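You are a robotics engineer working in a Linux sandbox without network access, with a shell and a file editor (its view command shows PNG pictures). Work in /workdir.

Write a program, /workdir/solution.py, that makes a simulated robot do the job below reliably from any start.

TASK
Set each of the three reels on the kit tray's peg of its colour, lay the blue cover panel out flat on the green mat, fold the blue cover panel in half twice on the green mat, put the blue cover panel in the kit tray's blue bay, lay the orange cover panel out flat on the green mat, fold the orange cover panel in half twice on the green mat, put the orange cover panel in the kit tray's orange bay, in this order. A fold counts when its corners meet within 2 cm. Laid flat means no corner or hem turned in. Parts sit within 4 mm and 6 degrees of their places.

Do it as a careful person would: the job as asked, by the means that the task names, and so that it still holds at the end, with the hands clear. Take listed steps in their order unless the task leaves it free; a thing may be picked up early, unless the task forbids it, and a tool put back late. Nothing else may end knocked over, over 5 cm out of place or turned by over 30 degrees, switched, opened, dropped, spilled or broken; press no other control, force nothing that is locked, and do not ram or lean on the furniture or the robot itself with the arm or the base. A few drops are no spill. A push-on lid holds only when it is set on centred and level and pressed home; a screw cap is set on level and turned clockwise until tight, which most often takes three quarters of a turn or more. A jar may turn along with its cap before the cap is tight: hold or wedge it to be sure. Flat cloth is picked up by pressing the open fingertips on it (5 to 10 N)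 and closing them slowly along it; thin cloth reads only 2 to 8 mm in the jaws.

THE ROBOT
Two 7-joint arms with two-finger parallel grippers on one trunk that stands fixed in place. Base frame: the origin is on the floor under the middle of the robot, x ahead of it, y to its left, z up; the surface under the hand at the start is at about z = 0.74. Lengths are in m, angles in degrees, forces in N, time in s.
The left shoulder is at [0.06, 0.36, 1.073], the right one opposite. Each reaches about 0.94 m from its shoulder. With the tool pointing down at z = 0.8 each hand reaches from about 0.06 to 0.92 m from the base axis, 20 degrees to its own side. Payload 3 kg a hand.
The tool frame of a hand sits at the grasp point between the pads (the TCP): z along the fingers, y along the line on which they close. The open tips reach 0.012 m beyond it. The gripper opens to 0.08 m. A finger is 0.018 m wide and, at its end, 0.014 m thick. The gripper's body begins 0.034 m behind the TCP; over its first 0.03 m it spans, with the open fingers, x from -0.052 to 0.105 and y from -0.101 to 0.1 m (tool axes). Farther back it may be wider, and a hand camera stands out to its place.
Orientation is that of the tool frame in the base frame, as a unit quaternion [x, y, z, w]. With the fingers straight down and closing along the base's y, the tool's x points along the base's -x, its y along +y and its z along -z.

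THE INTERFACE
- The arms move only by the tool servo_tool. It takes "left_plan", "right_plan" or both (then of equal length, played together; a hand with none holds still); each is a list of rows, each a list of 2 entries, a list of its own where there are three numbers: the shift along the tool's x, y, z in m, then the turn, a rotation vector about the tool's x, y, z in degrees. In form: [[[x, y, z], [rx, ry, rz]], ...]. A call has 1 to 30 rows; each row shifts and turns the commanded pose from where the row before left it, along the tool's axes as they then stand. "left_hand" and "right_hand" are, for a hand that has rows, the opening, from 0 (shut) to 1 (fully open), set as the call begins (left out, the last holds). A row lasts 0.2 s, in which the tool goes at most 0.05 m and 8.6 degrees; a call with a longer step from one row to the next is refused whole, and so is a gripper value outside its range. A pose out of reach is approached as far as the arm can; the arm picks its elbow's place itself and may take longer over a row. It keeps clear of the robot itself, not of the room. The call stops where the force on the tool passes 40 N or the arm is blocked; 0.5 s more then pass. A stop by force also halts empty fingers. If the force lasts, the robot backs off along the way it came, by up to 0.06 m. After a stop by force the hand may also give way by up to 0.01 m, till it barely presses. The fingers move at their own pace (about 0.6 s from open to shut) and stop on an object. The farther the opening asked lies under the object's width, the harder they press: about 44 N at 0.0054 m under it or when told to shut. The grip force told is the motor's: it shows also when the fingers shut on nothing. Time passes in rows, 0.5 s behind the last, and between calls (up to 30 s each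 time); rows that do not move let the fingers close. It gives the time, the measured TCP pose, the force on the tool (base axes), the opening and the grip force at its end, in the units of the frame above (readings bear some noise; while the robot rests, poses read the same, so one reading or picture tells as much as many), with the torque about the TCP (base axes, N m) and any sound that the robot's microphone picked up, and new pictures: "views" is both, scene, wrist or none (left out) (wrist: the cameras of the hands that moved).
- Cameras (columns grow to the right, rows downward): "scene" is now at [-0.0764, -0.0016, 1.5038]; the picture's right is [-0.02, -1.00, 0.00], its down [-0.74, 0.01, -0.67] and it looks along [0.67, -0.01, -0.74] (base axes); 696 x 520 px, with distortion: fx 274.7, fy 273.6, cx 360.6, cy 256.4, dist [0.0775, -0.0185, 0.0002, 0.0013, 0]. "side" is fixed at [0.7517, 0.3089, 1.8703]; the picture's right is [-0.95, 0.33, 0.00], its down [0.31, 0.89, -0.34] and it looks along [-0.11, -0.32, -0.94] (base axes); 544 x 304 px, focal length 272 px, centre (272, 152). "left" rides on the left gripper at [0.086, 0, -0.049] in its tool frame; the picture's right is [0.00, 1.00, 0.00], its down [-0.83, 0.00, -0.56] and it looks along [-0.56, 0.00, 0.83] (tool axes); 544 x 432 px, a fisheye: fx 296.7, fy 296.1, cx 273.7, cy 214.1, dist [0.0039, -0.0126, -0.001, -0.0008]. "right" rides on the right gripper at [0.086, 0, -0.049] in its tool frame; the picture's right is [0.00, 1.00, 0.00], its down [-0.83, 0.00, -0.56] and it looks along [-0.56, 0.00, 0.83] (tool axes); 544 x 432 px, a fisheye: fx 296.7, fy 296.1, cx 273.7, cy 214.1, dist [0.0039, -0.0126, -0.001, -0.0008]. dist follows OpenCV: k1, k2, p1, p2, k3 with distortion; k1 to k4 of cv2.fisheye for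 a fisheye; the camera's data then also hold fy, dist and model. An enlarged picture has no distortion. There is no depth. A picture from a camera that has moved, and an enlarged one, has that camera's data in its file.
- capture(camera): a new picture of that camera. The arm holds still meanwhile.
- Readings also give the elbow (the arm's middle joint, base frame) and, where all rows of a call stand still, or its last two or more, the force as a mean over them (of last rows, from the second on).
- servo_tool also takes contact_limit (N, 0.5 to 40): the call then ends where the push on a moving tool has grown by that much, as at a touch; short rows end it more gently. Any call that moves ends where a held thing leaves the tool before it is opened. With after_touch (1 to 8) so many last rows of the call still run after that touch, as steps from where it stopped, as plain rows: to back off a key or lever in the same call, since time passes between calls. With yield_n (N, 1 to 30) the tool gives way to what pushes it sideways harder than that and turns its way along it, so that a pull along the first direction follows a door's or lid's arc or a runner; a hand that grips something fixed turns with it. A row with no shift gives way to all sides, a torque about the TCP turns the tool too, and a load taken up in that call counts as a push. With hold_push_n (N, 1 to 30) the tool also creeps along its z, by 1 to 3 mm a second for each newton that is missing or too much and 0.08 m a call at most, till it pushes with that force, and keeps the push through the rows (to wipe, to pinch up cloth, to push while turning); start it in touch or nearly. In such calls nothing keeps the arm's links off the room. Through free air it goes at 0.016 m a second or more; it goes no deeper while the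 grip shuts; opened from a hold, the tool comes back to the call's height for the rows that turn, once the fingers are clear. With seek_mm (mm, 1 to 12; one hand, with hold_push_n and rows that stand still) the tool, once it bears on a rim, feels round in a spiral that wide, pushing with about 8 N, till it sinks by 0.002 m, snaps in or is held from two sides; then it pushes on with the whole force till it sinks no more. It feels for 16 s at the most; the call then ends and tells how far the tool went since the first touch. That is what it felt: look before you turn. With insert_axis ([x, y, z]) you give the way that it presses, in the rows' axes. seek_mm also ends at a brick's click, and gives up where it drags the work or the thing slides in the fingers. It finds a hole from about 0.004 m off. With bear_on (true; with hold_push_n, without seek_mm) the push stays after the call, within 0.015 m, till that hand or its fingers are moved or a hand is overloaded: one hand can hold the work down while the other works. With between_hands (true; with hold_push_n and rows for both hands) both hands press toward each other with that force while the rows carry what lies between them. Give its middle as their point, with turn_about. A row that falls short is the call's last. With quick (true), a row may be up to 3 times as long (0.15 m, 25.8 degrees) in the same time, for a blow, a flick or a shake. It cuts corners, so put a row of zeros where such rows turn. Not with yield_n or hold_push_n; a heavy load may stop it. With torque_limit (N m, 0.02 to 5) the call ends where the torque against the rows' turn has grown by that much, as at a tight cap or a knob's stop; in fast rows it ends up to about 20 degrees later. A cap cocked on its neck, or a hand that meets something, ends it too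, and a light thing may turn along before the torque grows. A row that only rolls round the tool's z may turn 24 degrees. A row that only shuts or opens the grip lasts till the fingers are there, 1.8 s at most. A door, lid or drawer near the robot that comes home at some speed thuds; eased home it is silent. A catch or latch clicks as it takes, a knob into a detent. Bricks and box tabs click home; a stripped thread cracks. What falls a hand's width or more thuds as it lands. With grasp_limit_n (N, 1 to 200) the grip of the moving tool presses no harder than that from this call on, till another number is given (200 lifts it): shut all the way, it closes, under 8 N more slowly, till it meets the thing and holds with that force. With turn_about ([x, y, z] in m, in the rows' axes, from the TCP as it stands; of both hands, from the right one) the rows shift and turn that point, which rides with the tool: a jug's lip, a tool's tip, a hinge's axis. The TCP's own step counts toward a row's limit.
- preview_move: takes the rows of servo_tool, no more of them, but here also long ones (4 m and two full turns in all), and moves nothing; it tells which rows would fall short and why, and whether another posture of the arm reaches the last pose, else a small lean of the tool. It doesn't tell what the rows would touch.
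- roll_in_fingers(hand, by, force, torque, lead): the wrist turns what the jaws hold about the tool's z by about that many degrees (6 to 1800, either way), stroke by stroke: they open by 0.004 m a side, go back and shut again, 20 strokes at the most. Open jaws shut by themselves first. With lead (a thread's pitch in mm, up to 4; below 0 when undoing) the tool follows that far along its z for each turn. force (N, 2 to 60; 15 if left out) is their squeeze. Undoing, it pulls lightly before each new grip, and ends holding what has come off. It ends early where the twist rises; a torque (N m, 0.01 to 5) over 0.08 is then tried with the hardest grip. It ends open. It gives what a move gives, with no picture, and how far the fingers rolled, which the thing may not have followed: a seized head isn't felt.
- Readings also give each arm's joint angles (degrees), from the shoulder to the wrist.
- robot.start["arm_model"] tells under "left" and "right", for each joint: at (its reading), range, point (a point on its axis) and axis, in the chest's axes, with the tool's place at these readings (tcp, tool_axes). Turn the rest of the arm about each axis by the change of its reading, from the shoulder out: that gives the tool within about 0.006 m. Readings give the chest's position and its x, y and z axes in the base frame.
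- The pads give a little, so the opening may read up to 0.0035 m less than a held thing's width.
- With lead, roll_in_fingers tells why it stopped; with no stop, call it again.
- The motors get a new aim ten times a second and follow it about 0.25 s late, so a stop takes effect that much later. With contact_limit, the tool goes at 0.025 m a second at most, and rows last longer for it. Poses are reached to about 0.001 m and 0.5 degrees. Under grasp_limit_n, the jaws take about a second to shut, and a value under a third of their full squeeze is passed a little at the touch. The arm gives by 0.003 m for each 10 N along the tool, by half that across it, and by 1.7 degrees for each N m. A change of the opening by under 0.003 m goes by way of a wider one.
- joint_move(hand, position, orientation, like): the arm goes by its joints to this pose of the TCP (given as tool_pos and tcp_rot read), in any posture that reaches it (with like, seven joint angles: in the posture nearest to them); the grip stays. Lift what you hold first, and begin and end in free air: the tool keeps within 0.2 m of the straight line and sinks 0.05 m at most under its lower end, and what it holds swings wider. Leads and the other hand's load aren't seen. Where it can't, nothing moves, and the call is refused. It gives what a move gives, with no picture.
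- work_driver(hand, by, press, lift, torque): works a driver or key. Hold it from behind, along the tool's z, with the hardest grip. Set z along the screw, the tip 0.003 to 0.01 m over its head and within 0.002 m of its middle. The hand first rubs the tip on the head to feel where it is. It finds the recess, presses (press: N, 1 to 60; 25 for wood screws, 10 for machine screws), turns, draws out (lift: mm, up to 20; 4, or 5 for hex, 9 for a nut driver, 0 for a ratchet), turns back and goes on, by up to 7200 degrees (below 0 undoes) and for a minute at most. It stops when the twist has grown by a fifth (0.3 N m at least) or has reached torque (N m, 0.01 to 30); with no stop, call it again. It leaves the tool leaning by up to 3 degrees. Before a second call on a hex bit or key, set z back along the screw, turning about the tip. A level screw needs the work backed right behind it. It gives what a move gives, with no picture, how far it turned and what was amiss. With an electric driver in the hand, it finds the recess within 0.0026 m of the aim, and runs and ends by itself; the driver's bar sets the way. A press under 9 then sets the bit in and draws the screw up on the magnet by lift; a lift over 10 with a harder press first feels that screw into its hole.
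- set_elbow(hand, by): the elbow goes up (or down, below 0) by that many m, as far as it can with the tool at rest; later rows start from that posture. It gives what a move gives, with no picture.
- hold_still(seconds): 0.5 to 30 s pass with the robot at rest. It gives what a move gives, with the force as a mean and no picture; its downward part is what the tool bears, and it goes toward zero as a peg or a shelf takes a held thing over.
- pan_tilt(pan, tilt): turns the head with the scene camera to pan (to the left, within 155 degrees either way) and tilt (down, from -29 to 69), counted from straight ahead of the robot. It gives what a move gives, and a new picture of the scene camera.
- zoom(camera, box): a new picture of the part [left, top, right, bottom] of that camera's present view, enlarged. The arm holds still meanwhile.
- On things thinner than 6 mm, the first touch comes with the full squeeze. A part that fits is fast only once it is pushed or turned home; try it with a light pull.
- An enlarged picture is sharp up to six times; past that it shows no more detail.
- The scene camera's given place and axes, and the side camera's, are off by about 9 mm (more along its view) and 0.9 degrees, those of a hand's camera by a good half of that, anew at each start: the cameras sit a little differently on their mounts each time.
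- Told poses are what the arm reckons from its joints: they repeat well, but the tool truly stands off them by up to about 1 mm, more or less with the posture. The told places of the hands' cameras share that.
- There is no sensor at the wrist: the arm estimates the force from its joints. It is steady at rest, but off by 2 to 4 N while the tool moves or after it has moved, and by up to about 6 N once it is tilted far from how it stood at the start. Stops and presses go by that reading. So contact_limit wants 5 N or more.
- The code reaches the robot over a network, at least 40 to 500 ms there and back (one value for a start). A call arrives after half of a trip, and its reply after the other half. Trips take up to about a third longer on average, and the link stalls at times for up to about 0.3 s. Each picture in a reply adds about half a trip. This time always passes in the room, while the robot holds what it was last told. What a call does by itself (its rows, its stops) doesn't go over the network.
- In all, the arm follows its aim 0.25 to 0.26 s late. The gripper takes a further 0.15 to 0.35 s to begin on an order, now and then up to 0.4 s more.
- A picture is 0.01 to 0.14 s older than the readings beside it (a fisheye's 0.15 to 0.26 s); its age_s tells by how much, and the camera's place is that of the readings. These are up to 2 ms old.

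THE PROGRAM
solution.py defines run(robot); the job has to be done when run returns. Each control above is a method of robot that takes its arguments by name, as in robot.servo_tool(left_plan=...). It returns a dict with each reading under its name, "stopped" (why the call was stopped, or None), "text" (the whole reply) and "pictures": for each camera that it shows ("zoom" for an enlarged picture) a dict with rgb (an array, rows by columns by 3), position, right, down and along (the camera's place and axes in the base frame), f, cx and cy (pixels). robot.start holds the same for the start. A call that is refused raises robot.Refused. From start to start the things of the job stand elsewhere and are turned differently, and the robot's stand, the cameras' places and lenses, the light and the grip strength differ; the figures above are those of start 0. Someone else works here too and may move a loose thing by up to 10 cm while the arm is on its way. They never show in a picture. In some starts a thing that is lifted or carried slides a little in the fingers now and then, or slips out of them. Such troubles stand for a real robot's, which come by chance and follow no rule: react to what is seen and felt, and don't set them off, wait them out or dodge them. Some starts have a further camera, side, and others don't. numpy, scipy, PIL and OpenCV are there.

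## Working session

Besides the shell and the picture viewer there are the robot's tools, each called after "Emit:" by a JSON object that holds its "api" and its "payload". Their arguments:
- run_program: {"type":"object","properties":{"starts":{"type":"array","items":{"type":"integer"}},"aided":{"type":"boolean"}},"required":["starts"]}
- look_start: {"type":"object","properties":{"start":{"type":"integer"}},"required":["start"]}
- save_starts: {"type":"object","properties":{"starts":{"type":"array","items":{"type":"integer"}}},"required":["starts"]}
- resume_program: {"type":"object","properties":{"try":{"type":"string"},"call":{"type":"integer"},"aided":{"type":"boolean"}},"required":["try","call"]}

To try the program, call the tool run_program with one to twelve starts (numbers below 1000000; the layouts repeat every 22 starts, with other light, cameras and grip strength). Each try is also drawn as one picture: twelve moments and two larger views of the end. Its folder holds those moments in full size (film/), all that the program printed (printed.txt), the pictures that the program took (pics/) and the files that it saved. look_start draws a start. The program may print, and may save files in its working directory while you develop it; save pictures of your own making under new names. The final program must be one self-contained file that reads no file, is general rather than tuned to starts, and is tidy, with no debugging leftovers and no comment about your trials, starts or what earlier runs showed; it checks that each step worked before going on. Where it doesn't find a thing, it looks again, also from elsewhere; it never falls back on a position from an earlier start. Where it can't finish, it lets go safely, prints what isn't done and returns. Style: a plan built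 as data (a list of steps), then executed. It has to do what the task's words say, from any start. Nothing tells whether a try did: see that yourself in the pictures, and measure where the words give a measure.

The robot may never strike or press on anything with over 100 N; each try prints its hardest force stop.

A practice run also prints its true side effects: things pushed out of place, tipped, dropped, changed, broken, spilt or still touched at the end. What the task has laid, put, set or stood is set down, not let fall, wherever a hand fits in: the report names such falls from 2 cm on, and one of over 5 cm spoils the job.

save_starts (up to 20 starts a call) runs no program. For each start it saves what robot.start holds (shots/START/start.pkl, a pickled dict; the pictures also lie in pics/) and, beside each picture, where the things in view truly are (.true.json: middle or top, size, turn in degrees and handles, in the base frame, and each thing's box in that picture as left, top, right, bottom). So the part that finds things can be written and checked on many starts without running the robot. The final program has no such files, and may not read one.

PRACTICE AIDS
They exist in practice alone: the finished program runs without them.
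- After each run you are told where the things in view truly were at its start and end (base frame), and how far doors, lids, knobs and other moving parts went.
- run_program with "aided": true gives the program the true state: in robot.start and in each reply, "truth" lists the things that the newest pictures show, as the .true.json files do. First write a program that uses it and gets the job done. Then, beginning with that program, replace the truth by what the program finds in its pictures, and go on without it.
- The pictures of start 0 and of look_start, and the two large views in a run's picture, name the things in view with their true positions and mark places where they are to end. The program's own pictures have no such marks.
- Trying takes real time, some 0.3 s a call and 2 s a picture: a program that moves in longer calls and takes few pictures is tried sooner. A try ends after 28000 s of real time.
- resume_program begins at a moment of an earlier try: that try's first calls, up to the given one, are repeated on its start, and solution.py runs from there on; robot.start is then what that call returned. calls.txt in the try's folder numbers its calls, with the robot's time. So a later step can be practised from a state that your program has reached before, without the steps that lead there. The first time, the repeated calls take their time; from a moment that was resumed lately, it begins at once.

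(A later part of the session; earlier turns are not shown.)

```bash
cd /workdir && cat src/a_base.py src/b_eyes.py
```

```text
"""Kit job: three reels onto their pegs, two cover panels folded twice and put into their bays."""
import itertools
import math

import cv2
import numpy as np
from scipy.optimize import least_squares
from scipy.spatial.transform import Rotation

# Sizes of the furniture, the parts and the robot (m).
TABLE_Z, MAT_Z = 0.740, 0.742
MAT_HALF = np.array([0.160, 0.195])
MAT_LINES = np.linspace(-0.148, 0.148, 7), np.linspace(-0.183, 0.183, 8)
TABLE_FROM_MAT = np.array([[-0.19, -0.60], [0.51, 0.58]])
PANEL = np.array([0.28, 0.34])
PANEL_AT = np.array([-0.012, -0.006])  # where on the mat a panel is laid out
LAYER = 0.0009
PACKET = 0.145  # from the second crease of a folded panel to its open edges
SPAN, SPLAY = 0.131, -13  # how close the hands can work side by side, and the pitch that this takes
TRAY_HALF = np.array([0.118, 0.206])
BAY_Z, STRIP_Z, PEG_Z = 0.744, 0.766, 0.810
BAY_AT = {'blue': -0.1155, 'orange': 0.1155}
BAY_MARK_HALF = np.array([0.088, 0.0665])
PEG_AT = {'blue': -0.0785, 'black': 0.0, 'orange': 0.0785}
REELS = {'orange': (0.018, 0.050), 'blue': (0.018, 0.050), 'black': (0.025, 0.034)}  # radius, height
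HANDS = ('left', 'right')
SIDE = {'left': 1, 'right': -1}
SHOULDER = {hand: np.array([0.06, 0.36 * SIDE[hand]]) for hand in HANDS}
REACH = 0.77  # from the shoulder, with the tool upright near the table
TIP = 0.0124  # height of the TCP when the fingertips touch a surface
GIVE = 0.0003  # how far the arm gives along the tool for each newton
CAMERA = np.array([0.086, 0, -0.049])
HAND_BOXES = np.array([[[-0.010, -0.060, -0.3], [0.010, 0.060, 0.012]], [[-0.052, -0.101, -0.3], [0.105, 0.101, -0.034]]])
DOWN = Rotation.from_quat([0, 1, 0, 0])
REST = [[0, 0, 0], [0, 0, 0]]
SQUARE = np.array([[-1, -1], [1, -1], [1, 1], [-1, 1]])  # near right, far right, far left, near left

# The outer fingertip's way at an edge that it turns up: inward and upward from the edge (m), and the hand's lean.
PEEL_SINGLE = [(-0.007, 0, 2), (0.002, 0, 2), (0.004, 0.004, 2), (0.008, 0.011, 2), (0.015, 0.018, 2), (0.019, 0.005, 2)]
TUNE = dict(limit=200, depth=0.038, pin=8, pitch=8, jaws=0.039, over=0.012, lean=22, deep=0.019, inset=0.0175, end=0.012, step=0.012, clamp=0.010)


class Trouble(Exception):
    """A step did not go as it should."""


def length(v):
    return float(np.linalg.norm(v))


def unit(v):
    return np.asarray(v, float) / length(v)


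def heading(v):
    return math.degrees(math.atan2(v[1], v[0]))


def towards(degrees):
    return np.array([math.cos(math.radians(degrees)), math.sin(math.radians(degrees))])


def turned(points, degrees):
    return np.asarray(points, float) @ np.array([towards(degrees), towards(degrees + 90)])


def wrap(degrees, middle=0.0, period=360.0):
    return (degrees - middle + period / 2) % period - period / 2 + middle


def ring(radius, count=12):
    return radius * np.array([towards(360 * i / count) for i in range(count)])


def at_height(xy, z):
    xy = np.asarray(xy, float)
    return np.concatenate([xy, np.broadcast_to(z, xy.shape[:-1])[..., None]], -1)


def pose(xy, z, yaw=0.0, pitch=0.0, roll=0.0):
    """Tool pointing down. At yaw 0 the camera is on the robot's side and the jaws close along y;
    a positive pitch swings the fingers to the camera's side."""
    return np.array([xy[0], xy[1], z, yaw, pitch, roll], float)


def raised(q, dz, shift=(0, 0)):
    return q + [*shift, dz, 0, 0, 0]


def attitude(q):
    return Rotation.from_euler('z', q[3], degrees=True) * DOWN * Rotation.from_euler('YX', q[4:], degrees=True)


def tip_height(pitch):
    """Height of the TCP when the tips of the pitched fingers touch a surface."""
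    return TIP * math.cos(math.radians(pitch)) + 0.009 * abs(math.sin(math.radians(pitch)))


def reach(hand, xy):
    return length(np.asarray(xy)[:2] - SHOULDER[hand])


def wrist(q):
    return (q[:3] - attitude(q).apply((0, 0, 0.19)))[:2]


def easy_yaw(hand, xy):
    """The yaw in the middle of the wrist's range, which spans 164 degrees to either side."""
    return heading(np.asarray(xy)[:2] - SHOULDER[hand]) - 45 * SIDE[hand]


def twist(hand, q):
    return abs(wrap(q[3] - easy_yaw(hand, q)))


def clearance(q, points):
    """How far the open hand stays from these points on its way down to a pose."""
    local = attitude(q).inv().apply(points - q[:3])
    return min(np.maximum(low - local, local - high).max(1).min() for low, high in HAND_BOXES)


def linkage(model, joints):
    """Place and axes of the tool, and place of the elbow, at these joint angles, relative to the chest."""
    turns = Rotation.from_rotvec(np.radians(joints - model['at'])[:, None] * model['axis']).as_matrix()
    axes, shift, points = np.eye(3), np.zeros(3), []
    for turn, point in zip(turns, model['point']):
        points.append(axes @ point + shift)
        axes = axes @ turn
        shift = points[-1] - axes @ point
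    return axes @ model['tcp'] + shift, axes @ np.transpose(model['tool_axes']), points[3]


class Arms:
    """Moves the two hands through poses given in the base frame."""

    def __init__(self, robot):
        self.robot = robot
        self.state = dict(robot.start)
        self.middle = 0.0

    def call(self, control, **arguments):
        try:
            reply = getattr(self.robot, control)(**arguments)
        except self.robot.Refused as refusal:
            raise Trouble(f'{control} was refused: {refusal}') from refusal
        self.state.update(reply)
        return reply

    def at(self, hand):
        place, turn = self.state[hand + '_tool_pos'], Rotation.from_quat(self.state[hand + '_tcp_rot'])
        yaw = wrap(heading(turn.as_matrix()[:2, 1]) - 90, easy_yaw(hand, place))
        tilt = (attitude(pose(place, 0, yaw)).inv() * turn).as_euler('YXZ', degrees=True)
        return np.array([*place, yaw, *tilt[:2]])

    def width(self, hand):
        return self.state[hand + '_gripper_width']

    def push(self, hand):
        return self.state[hand + '_ft_force'][2]

    def play(self, ways, rest=0, jaws=None, **options):
        """One row from each pose of a hand's way to the next. Tells why it stopped, if it did."""
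        rows = {}
        for hand, way in ways.items():
            rows[hand] = []
            for a, b in zip(way[:-1], way[1:]):
                back = attitude(a).inv()
                rows[hand].append([back.apply(b[:3] - a[:3]).tolist(),
                                   (back * attitude(b)).as_rotvec(degrees=True).tolist()])
            rows[hand] += [REST] * rest
            if jaws is not None:
                options[hand + '_hand'] = float(np.clip(jaws / 0.08, 0, 1))
        for first in range(0, max(map(len, rows.values())), 30):
            reply = self.call('servo_tool', **{hand + '_plan': r[first:first + 30] for hand, r in rows.items()}, **options)
            if reply['stopped']:
                return reply['stopped']
        return None

    def glide(self, goals, step=0.045, turn=8.0, **options):
        """Goes through each hand's list of poses in straight lines, the hands in step."""
        ways = {hand: [self.at(hand)] for hand in goals}
        for leg in zip(*goals.values()):
            leg = [pose(q, q[2], wrap(q[3], easy_yaw(hand, q)), *q[4:]) for hand, q in zip(goals, leg)]
            shifts = [goal - way[-1] for goal, way in zip(leg, ways.values())]
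            count = max(max(length(d[:3]) / step, length(d[3:]) / turn) for d in shifts)
            for goal, way in zip(leg, ways.values()):
                way.extend(np.linspace(way[-1], goal, max(1, math.ceil(count - 1e-6)) + 1)[1:])
        return self.play(ways, **options)

    def move(self, goals, **options):
        """A glide that has to arrive."""
        stopped = self.glide(goals, **options)
        if stopped:
            raise Trouble('a move was ' + stopped)
        for hand, way in goals.items():
            if length(self.at(hand)[:3] - way[-1][:3]) > 0.012:
                raise Trouble(f'the {hand} hand fell short of {np.round(way[-1], 3)}')

    def go(self, hand, *way, **options):
        self.move({hand: way}, **options)

    def feel(self, hand, goal):
        """Down to a pose, slowly. Tells whether something firm stopped the hand before it."""
        for _ in range(4):
            before = self.at(hand)[2]
            if not self.glide({hand: [goal]}, contact_limit=6) or self.at(hand)[2] < goal[2] + 0.002:
                return False
            if self.push(hand) > 5 or before - self.at(hand)[2] < 0.002:
                break
        return True

    def wait(self, hands, rows=1, **options):
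        return self.play({hand: [] for hand in hands}, rest=rows, **options)

    def lift(self, hands, z, **options):
        """Straight up to that height, unless the hand is higher already."""
        goals = {hand: [raised(self.at(hand), z - self.at(hand)[2])] for hand in hands if self.at(hand)[2] < z - 0.005}
        if goals:
            self.glide(goals, **options)

    def posture(self, hand, q, swing):
        """Joint angles for a pose, with the elbow swung outward by that much, but never close to the room's wall."""
        model, chest, wanted = self.robot.start['arm_model'][hand], self.state['chest position'], attitude(q).as_matrix()
        low, high = np.transpose(model['range'])
        bearing = heading(wrist(q) - SHOULDER[hand])

        def misfit(joints):
            place, axes, elbow = linkage(model, joints)
            outward = SIDE[hand] * turned(elbow[:2] - SHOULDER[hand], -bearing)[1]
            return np.concatenate([300 * (place + chest - q[:3]), 40 * (axes - wanted).ravel(),
                                   0.2 * np.maximum(0, np.maximum(low + 8 - joints, joints - high + 8)),
                                   [0.002 * joints[2], 15 * (outward - swing), 100 * max(0, self.middle - 0.485 - elbow[1])]])

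        out = -SIDE[hand] * bearing
        roll = out + SIDE[hand] * wrap(q[3], easy_yaw(hand, q))
        guess = [out - 50, 40, 60, 135, -80, 40, roll + 30] if swing > 0.08 else [out, 10, 0, 115, 0, 55, roll]
        return least_squares(misfit, np.clip(guess, low + 1, high - 1), bounds=(low, high), max_nfev=40).x

    def travel(self, goals, jaws=None, elbows_out=False):
        """Empty hands, above everything on the table, by their joints. Near the shoulder an upright elbow leaves
        the wrist almost straight, where it chatters on contact and cannot tilt freely: then the elbows go out."""
        self.lift(goals, 0.86)
        if jaws is not None and any(abs(self.width(hand) - jaws) > 0.003 for hand in goals):
            self.wait(goals, 1, jaws=jaws)
        for hand, q in sorted(goals.items(), key=lambda goal: length(self.at(goal[0])[:3] - goal[1][:3])):
            like = self.posture(hand, q, elbows_out * np.interp(reach(hand, q), [0.52, 0.62], [0.21, 0]))
            try:
                stopped = self.call('joint_move', hand=hand, position=q[:3].tolist(), like=like.tolist(),
                                    orientation=attitude(q).as_quat().tolist())['stopped']
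            except Trouble:
                stopped = True
            if stopped:
                self.go(hand, q)

    def park(self, hands=HANDS):
        """Clear of the table, of the other arm and of the head camera's view."""
        goals = {'left': pose((0.48, self.middle + 0.55), 1.15, -45), 'right': pose((0.53, self.middle - 0.32), 1.17, 70)}
        self.travel({hand: goals[hand] for hand in hands if length(self.at(hand)[:3] - goals[hand][:3]) > 0.05})

    def alone(self, hand, q, jaws=None, elbows_out=False):
        """One hand travels once the other is out of the way."""
        self.park([other for other in HANDS if other != hand])
        self.travel({hand: q}, jaws, elbows_out)


class View:
    """A picture and the geometry of its camera, whose mounting error (shift, turn) is taken out."""

    def __init__(self, picture, error):
        self.picture = picture
        self.told = np.array([picture['right'], picture['down'], picture['along']], float)
        self.place = picture['position'] + error[:3] @ self.told
        self.axes = Rotation.from_rotvec(error[3:]).as_matrix() @ self.told

    def pixels(self, points):
        """Column and row of each point; far outside the picture for those that the lens cannot see."""
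        p = self.picture
        x, y, z = np.moveaxis((points - self.place) @ self.axes.T, -1, 0)
        aside = np.hypot(x, y) + 1e-12
        angle = np.arctan2(aside, z)
        k = p.get('dist', np.zeros(5))
        if p.get('model') == 'fisheye':
            gain = angle * np.polyval([*k[3::-1], 1], angle ** 2)
        else:
            slope = np.tan(np.minimum(angle, 1.1))
            gain = slope * np.polyval([k[1], k[0], 1], slope ** 2)
        spots = np.stack([p['cx'] + p['f'] * gain * x / aside, p['cy'] + p.get('fy', p['f']) * gain * y / aside], -1)
        return np.where(angle[..., None] < 1.05, spots, -1e4)

    def colours(self, points):
        spots = self.pixels(points).astype(np.float32)
        return cv2.remap(self.picture['rgb'], spots[..., 0], spots[..., 1], cv2.INTER_LINEAR).astype(np.float32)

    def onto(self, points, z):
        """Where the lines of sight through these points meet the level z."""
        rays = np.asarray(points) - self.place
        return self.place[:2] + rays[..., :2] * (z - self.place[2]) / rays[..., 2:]


class Chart:
    """A level rectangle of the room as a view shows it, straightened: columns along x, rows along y."""

    def __init__(self, view, low, high, z, grain):
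        self.low, self.grain = np.asarray(low, float), grain
        xs, ys = (np.arange(a, b, grain) for a, b in zip(low, high))
        self.xy = np.stack(np.meshgrid(xs, ys), -1)
        self.rgb = view.colours(at_height(self.xy, z))
        self.bright = self.rgb.mean(-1)

    def disc(self, across):
        return cv2.getStructuringElement(cv2.MORPH_ELLIPSE, (2 * round(across / self.grain / 2) + 1,) * 2)

    def mask(self, colour):
        return tinted(self.rgb, colour).astype(np.uint8)

    def opened(self, mask, across):
        """Without whatever is narrower than that."""
        return cv2.morphologyEx(mask, cv2.MORPH_OPEN, self.disc(across))

    def closed(self, mask, across):
        return cv2.morphologyEx(mask, cv2.MORPH_CLOSE, self.disc(across))

    def outlines(self, mask):
        """The rims of the mask's patches, the largest first."""
        rims = cv2.findContours(mask, cv2.RETR_EXTERNAL, cv2.CHAIN_APPROX_NONE)[0]
        return [self.low + self.grain * rim[:, 0] for rim in sorted(rims, key=cv2.contourArea, reverse=True)]


def tinted(rgb, colour):
    """Which pixels have that colour, in any light."""
    total = rgb.sum(-1)
    if colour == 'black':
        return (total > 0) & (rgb.max(-1) < 75) & (np.ptp(rgb, axis=-1) < 18)
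    channel, least = {'orange': (0, 0.22), 'green': (1, 0.065), 'blue': (2, 0.13)}[colour]
    return 1.5 * rgb[..., channel] - 0.5 * total > least * (total + 30)


def find_mat(view, low, high):
    """The mat's middle, from its near, far and right edges; a panel may hide the left one."""
    chart = Chart(view, low, high, MAT_Z, 0.002)
    green = chart.xy[chart.opened(chart.closed(chart.mask('green'), 0.004), 0.008) > 0]
    if len(green) < 2000:
        raise Trouble('the green mat is not to be seen')
    green = green[np.all(np.abs(green - np.median(green, 0)) < 2 * MAT_HALF, 1)]
    return np.array([(green[:, 0].min() + green[:, 0].max()) / 2, green[:, 1].min() + MAT_HALF[1]])


def grid_marks(view, near):
    """Points on the mat's printed lines: where each seems to be, across which axis its line lies, and how far out."""
    middle = find_mat(view, near - MAT_HALF - 0.06, near + MAT_HALF + 0.06)
    chart = Chart(view, middle - MAT_HALF - 0.01, middle + MAT_HALF + 0.01, MAT_Z, 0.001)
    bare = cv2.erode(chart.closed(chart.mask('green'), 0.005), chart.disc(0.010)) > 0
    marks = []
    for axis in (0, 1):
        blur = lambda wide: cv2.GaussianBlur(chart.bright, (0, 0), sigmaX=(wide, 4)[axis], sigmaY=(4, wide)[axis])
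        ridge = (blur(1.0) + 5) / (blur(2.5) + 5) - 1
        before, after = np.roll(ridge, 1, 1 - axis), np.roll(ridge, -1, 1 - axis)
        crest = bare & (ridge > 0.003 + 4 * np.median(np.abs(ridge[bare]))) & (ridge > before) & (ridge >= after)
        crest &= np.indices(ridge.shape)[axis] % 8 == 0
        xy = chart.xy[crest]
        xy[:, axis] += chart.grain * (after - before)[crest] / (2 * (2 * ridge - before - after)[crest])
        lines = middle[axis] + MAT_LINES[axis]
        nearest = np.abs(xy[:, axis, None] - lines).argmin(1)
        marks += [(*p, axis, MAT_LINES[axis][i]) for p, i in zip(xy, nearest) if abs(p[axis] - lines[i]) < 0.014]
    return np.reshape(marks, (-1, 4))


def calibrate(sightings, mat):
    """The mat's middle and each camera's mounting error, from (camera, picture, grid marks) of several views."""
    cameras = sorted({camera for camera, _, _ in sightings})
    spread = np.tile([0.006] * 3 + [0.012] * 3, len(cameras))

    def misfit(guess):
        errors = dict(zip(cameras, guess[2:].reshape(-1, 6)))
        parts = [guess[2:] / spread * 0.5]
        for camera, picture, marks in sightings:
            view = View(picture, errors[camera])
            rays = (at_height(marks[:, :2], MAT_Z) - picture['position']) @ view.told.T @ view.axes
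            off = view.onto(view.place + rays, MAT_Z) - guess[:2]
            parts.append((np.where(marks[:, 2], off[:, 1], off[:, 0]) - marks[:, 3]) / 0.001)
        return np.concatenate(parts)

    guess = np.concatenate([mat, np.zeros_like(spread)])
    for loss in ('soft_l1', 'cauchy'):
        fit = least_squares(misfit, guess, loss=loss, f_scale=0.7, x_scale=0.01)
        guess = fit.x
    if min(len(marks) for _, _, marks in sightings) < 40 or np.median(np.abs(fit.fun)) > 0.8:
        raise Trouble("the cameras do not agree on the mat's grid")
    return guess[:2], dict(zip(cameras, guess[2:].reshape(-1, 6)))


class Eyes:
    """Takes pictures with the head camera and the hand cameras."""

    def __init__(self, arms):
        self.arms = arms
        self.errors = {camera: np.zeros(6) for camera in ('scene', *HANDS)}
        self.wide = arms.state['pictures']['scene']

    def camera(self, name):
        return View(self.arms.call('capture', camera=name)['pictures'][name], self.errors[name])

    def head(self, low, high):
        """An enlarged picture of that rectangle of the table."""
        spots = View(self.wide, self.errors['scene']).pixels(at_height(np.where(SQUARE > 0, high, low), MAT_Z))
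        last = np.array(self.wide['rgb'].shape[1::-1]) - 1
        box = np.clip([spots.min(0) - 4, spots.max(0) + 4], 0, last)
        return View(self.arms.call('zoom', camera='scene', box=box.astype(int).ravel().tolist())['pictures']['zoom'],
                    self.errors['scene'])

    def above(self, hand, xy, height, yaw, pitch=25.0):
        """A picture from straight above a place."""
        q = pose(xy, MAT_Z + height, yaw, pitch)
        q[:3] -= attitude(q).apply(CAMERA)
        self.arms.alone(hand, q, jaws=0.08)
        return self.camera(hand)

    def calibrate(self, rise):
        """Finds the mat and, on its printed grid, how each camera really sits. Gives the mat's middle."""
        self.arms.park()
        mat = find_mat(self.camera('scene'), (0.2, -0.6), (1.0, 0.6))
        views = [('scene', self.head(mat - 0.22, mat + 0.22))]
        for hand, yaw, back in (('left', -90, 0.04), ('right', 180, 0.05), ('right', 0, 0.05)):
            self.arms.alone(hand, pose(mat - back * towards(yaw), 0.95 + rise, yaw), jaws=0.08)
            views.append((hand, self.camera(hand)))
        sightings = [(camera, view.picture, grid_marks(View(view.picture, np.zeros(6)), mat)) for camera, view in views]
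        mat, self.errors = calibrate(sightings, mat)
        return mat
```

```bash
cd /workdir && cat src/c_find.py src/d_bench.py
```

```text
class Tray:
    """The tray's pose. Its x runs along the pegs, its y from the blue bay to the orange one."""

    def __init__(self, middle, yaw):
        self.middle, self.yaw = np.asarray(middle, float), yaw

    def place(self, points):
        return self.middle + turned(points, self.yaw)

    def local(self, xy):
        return turned(np.asarray(xy) - self.middle, -self.yaw)

    def peg(self, colour):
        return self.place((PEG_AT[colour], 0))

    def corners(self):
        return self.place(TRAY_HALF * SQUARE)

    def walls(self):
        corners = self.corners()
        return np.concatenate([np.linspace(a, b, 20, endpoint=False) for a, b in zip(corners, np.roll(corners, 1, 0))])

    def apart(self, other):
        return np.linalg.norm(self.corners() - other.corners(), axis=1).max()

    def gap(self, xy):
        """How far outside the tray's walls a point is."""
        return (np.abs(self.local(xy)) - TRAY_HALF).max(-1)


def bay_marks(view, low, high, rise, grain):
    """The thin blue and orange lines that a view shows, as masks of a chart of the bays' floor."""
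    chart = Chart(view, low, high, BAY_Z + rise, grain)
    masks = {colour: chart.mask(colour) for colour in BAY_AT}
    return chart, {colour: mask & ~cv2.dilate(chart.opened(mask, 0.016), chart.disc(0.008)) for colour, mask in masks.items()}


def search_tray(view, low, high):
    """A rough pose: where the two coloured frames on the bays' floor match best."""
    chart, masks = bay_marks(view, low, high, 0, 0.002)
    masks = {colour: cv2.resize(mask.astype(np.float32), None, fx=1 / 3, fy=1 / 3, interpolation=cv2.INTER_AREA)
             for colour, mask in masks.items()}
    best = (-1, None)
    for yaw in range(0, 360, 3):
        match = 0
        for colour, mask in masks.items():
            frame = np.zeros((81, 81), np.float32)
            corners = turned(BAY_MARK_HALF * SQUARE + (0, BAY_AT[colour]), yaw) / 0.006 + 40
            cv2.polylines(frame, [np.int32(np.round(corners))], True, 1)
            match = match + np.sqrt(np.abs(cv2.filter2D(mask, -1, cv2.blur(frame, (2, 2)), borderType=cv2.BORDER_CONSTANT)))
        _, most, _, spot = cv2.minMaxLoc(match)
        if most > best[0]:
            best = most, Tray(chart.low + 0.006 * np.array(spot), yaw)
    return best[1]


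def fit_tray(view, near, rise):
    """The exact pose close to a rough one, or None if the frames are not there."""
    chart, masks = bay_marks(view, near.middle - 0.24, near.middle + 0.24, rise, 0.001)
    xy = np.concatenate([chart.xy[mask > 0][::5] for mask in masks.values()])
    bays = np.concatenate([np.tile((0, BAY_AT[colour]), (len(chart.xy[mask > 0][::5]), 1)) for colour, mask in masks.items()])
    beyond = lambda guess: np.abs(Tray(guess[:2], guess[2]).local(xy) - bays) - BAY_MARK_HALF
    guess = np.array([*near.middle, near.yaw])
    for band in (0.02, 0.008, 0.005):
        close = np.abs(beyond(guess).max(1)) < band
        sides = beyond(guess)[close].argmax(1)
        if min(np.sum(sides == 0), np.sum(sides == 1)) < 120:
            return None
        guess = least_squares(lambda g: beyond(g)[close].max(1), guess, loss='soft_l1', f_scale=0.003, x_scale=[1, 1, 400]).x
    off = np.abs(beyond(guess).max(1))
    return Tray(guess[:2], guess[2]) if np.sum(off < 0.005) > 0.85 * np.sum(off < 0.015) else None


def reel_shows(view, colour, xy, foot):
    """Whether an upright reel's white top and, unless seen from right above, its coloured side are at that place."""
    radius, height = REELS[colour]
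    top = view.colours(at_height(xy + ring(0.66 * radius, 24)[None], foot + height))
    white = top.min(-1)
    if white.min() < 0.55 * np.percentile(top.max(-1), 75) or white.min() < 45:
        return False
    sight = view.place - (*xy, foot + height)
    if np.hypot(*sight[:2]) < 0.55 * sight[2]:
        return True
    facing = xy + np.array([0.92 * radius * towards(heading(sight) + a) for a in (-25, 0, 25)])
    side = view.colours(np.stack([at_height(facing, foot + share * height) for share in (0.3, 0.45, 0.6)]))
    return tinted(side, colour).mean() > 0.65


def find_reel(view, colour, low, high, foot):
    """The middle of an upright reel, by the dark bore in its white top, or None."""
    chart = Chart(view, np.asarray(low) - 0.02, np.asarray(high) + 0.02, foot + REELS[colour][1], 0.001)
    white = cv2.GaussianBlur(chart.rgb.min(-1), (0, 0), 1.5)
    around = np.min([np.roll(white, np.int32(np.round(step)), (0, 1)) for step in ring(11)], 0)
    depth = ((around - white) / (around + 20))[20:-20, 20:-20]
    peaks = np.argwhere((depth > 0.2) & (depth == cv2.dilate(depth, chart.disc(0.02))))
    for row, column in sorted(peaks + 20, key=lambda p: -depth[p[0] - 20, p[1] - 20]):
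        patch = np.s_[row - 9:row + 10, column - 9:column + 10]
        dark = np.clip(0.7 * around[row, column] + 0.3 * white[row, column] - white[patch], 0, None) * chart.disc(0.018)
        xy = np.average(chart.xy[patch].reshape(-1, 2), 0, np.minimum(dark, 0.5 * dark.max()).ravel())
        if reel_shows(view, colour, xy, foot):
            return xy
    return None


def find_lying(view, colour, low, high, tray):
    """The middle and the axis of a reel on its side, by its thread, or None. Exact only when seen from above."""
    radius, height = REELS[colour]
    chart = Chart(view, low, high, MAT_Z + radius, 0.001)
    for rim in chart.outlines(chart.opened(chart.closed(chart.mask(colour), 0.003), 0.012)):
        xy, size, yaw = cv2.minAreaRect(np.float32(rim))
        if 0.016 < min(size) and max(size) < 0.085 and length(xy - tray.peg(colour)) > 0.03:
            return np.array(xy), yaw + 90 * ((size[0] > size[1]) != (height > 2 * radius))
    return None


class Sheet:
    """The outline of a panel, flat or folded, taken as a four-cornered thing turned about as hinted."""

    def __init__(self, rim, hint=0.0):
        self.rim = rim
        self.area = cv2.contourArea(np.float32(rim))
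        yaw = wrap(cv2.minAreaRect(np.float32(rim))[2], hint, 90)
        self.corners = rim[np.argmax(turned(rim, -yaw) @ SQUARE.T, 0)]
        self.middle = self.corners.mean(0)
        self.yaw = heading(self.corners[[1, 2]].sum(0) - self.corners[[0, 3]].sum(0))
        self.size = np.ptp(self.local(rim), axis=0)

    def by_three_corners(self):
        """Does without the near left corner, which the robot's shoulder may hide from the head camera."""
        self.middle, self.yaw = self.corners[[0, 2]].mean(0), heading(self.corners[1] - self.corners[0])
        return self

    def local(self, xy):
        return turned(np.asarray(xy) - self.middle, -self.yaw)

    def inside(self, xy):
        """How far within the outline a point is."""
        return cv2.pointPolygonTest(np.float32(self.rim), tuple(map(float, xy)), True)

    def edge(self, start, direction):
        """Where a line from a point within leaves the outline."""
        local = turned(self.rim - start, -direction)
        return start + local[np.abs(local[:, 1]) < 0.004, 0].max() * towards(direction)

    def is_flat(self):
        """Spread to its full size, with all four corners out."""
        diagonals = np.linalg.norm(self.corners[:2] - self.corners[2:], axis=1)
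        return (self.area > 0.965 * PANEL.prod() and diagonals.sum() > 2 * length(PANEL) - 0.014
                and self.size.prod() < 1.2 * PANEL.prod())


def find_sheet(view, colour, low, high, hint=0.0, z=MAT_Z + LAYER):
    """The largest patch of that colour, or None if it is too small to be a panel."""
    chart = Chart(view, low, high, z, 0.001)
    mask = chart.closed(chart.mask(colour), 0.004)
    rims = chart.outlines(mask & cv2.dilate(chart.opened(mask, 0.014), chart.disc(0.010)))
    return Sheet(rims[0], hint) if rims and cv2.contourArea(np.float32(rims[0])) > 0.008 else None


class Bench:
    """The robot at the table, and what it knows of the things there."""

    def __init__(self, robot):
        self.arms = Arms(robot)
        self.eyes = Eyes(self.arms)
        self.mat = self.table = self.wall = self.handy = self.tray = self.tray_home = None
        self.reels = {}  # colour: where it stands on the table
        self.mounted = set()
        self.cloth = None  # the outline of the panel in work, as last seen
        self.picked = {}  # hand: the pose in which it took what it holds
        self.looks = 0

    def find_mat(self):
        if self.looks:
            self.eyes.wide = self.arms.call('pan_tilt', pan=8 * (-1) ** self.looks, tilt=48)['pictures']['scene']
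        self.looks += 1
        self.mat = self.eyes.calibrate(rise=0.03 * (self.looks - 1))
        self.table = self.mat + TABLE_FROM_MAT
        self.wall = at_height(np.linspace(self.table[0], (self.table[1, 0], self.table[0, 1]), 24) - (0, 0.015), 0.9)
        self.handy = np.clip(-0.02, self.mat[1] - 0.10, self.mat[1] + 0.10)  # the y on the mat where both arms work best
        self.arms.middle = self.mat[1]

    def on_mat(self, xy):
        """How far within the mat's edge a point is."""
        return (MAT_HALF - np.abs(np.asarray(xy)[..., :2] - self.mat)).min(-1)

    def floor(self, xy):
        if self.tray.gap(xy[:2]) < 0:
            return BAY_Z + self.rise(self.tray)
        return MAT_Z if self.on_mat(xy) > 0 else TABLE_Z

    def rise(self, tray):
        """By how much the mat lifts the tray."""
        return (MAT_Z - TABLE_Z) * min(1.0, 3 * np.mean(self.on_mat(tray.walls()) > 0))

    def overview(self):
        """Looks over the whole table and finds the tray."""
        self.arms.park()
        view = self.eyes.head(*self.table)
        if not (self.track_tray(view, 0.3) if self.tray else None):
            self.tray = search_tray(view, *self.table)
            if not self.track_tray(view, 0.3):
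                raise Trouble('the tray is not to be seen')
        self.tray_home = self.tray_home or self.tray
        return view

    def track_tray(self, view, within=0.04):
        """Renews the tray's pose: by its two thread reels once they are on, as panels will hide the frames."""
        rise, tray = self.rise(self.tray), None
        if {'blue', 'orange'} <= self.mounted:
            blue, orange = (find_reel(view, colour, self.tray.peg(colour) - within, self.tray.peg(colour) + within, STRIP_Z + rise)
                            for colour in ('blue', 'orange'))
            if blue is not None and orange is not None and abs(length(orange - blue) - 2 * PEG_AT['orange']) < 0.008:
                tray = Tray((blue + orange) / 2, heading(orange - blue))
        tray = tray or fit_tray(view, self.tray, rise)
        self.tray = tray or self.tray
        return tray is not None

    def obstacles(self, without=None, tray=None):
        """The highest points of what stands on the table, and the room's wall at its right end."""
        tray = tray or self.tray
        points = [at_height(tray.walls(), STRIP_Z + 0.002), self.wall]
        for colour, (radius, height) in REELS.items():
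            points.append(at_height(tray.peg(colour) + ring(radius if colour in self.mounted else 0.004), PEG_Z + 0.008))
            if colour in self.reels and colour != without:
                points.append(at_height(self.reels[colour] + ring(radius), MAT_Z + height))
        return np.concatenate(points)

    def let_go(self, hands, jaws=0.08, z=0.86):
        self.arms.wait(hands, 1, jaws=jaws)
        self.picked = {hand: q for hand, q in self.picked.items() if hand not in hands}
        self.arms.lift(hands, z)

    def recover(self):
        """After trouble: sets down what is still held where it was taken, and clears the hands."""
        held = {hand: q for hand, q in self.picked.items() if self.arms.width(hand) > 0.0008}
        if held:
            heights = {hand: max(self.arms.at(hand)[2] - q[2], 0.006) for hand, q in held.items()}
            self.arms.glide({hand: [raised(q, heights[hand]), raised(q, 0.012)] for hand, q in held.items()}, step=0.025)
            self.arms.glide({hand: [raised(q, 0.001)] for hand, q in held.items()}, contact_limit=6)
        for hand in HANDS:
            if hand in self.picked or self.arms.at(hand)[2] < 0.85:
                self.let_go([hand], jaws=self.arms.width(hand) + 0.02)
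```

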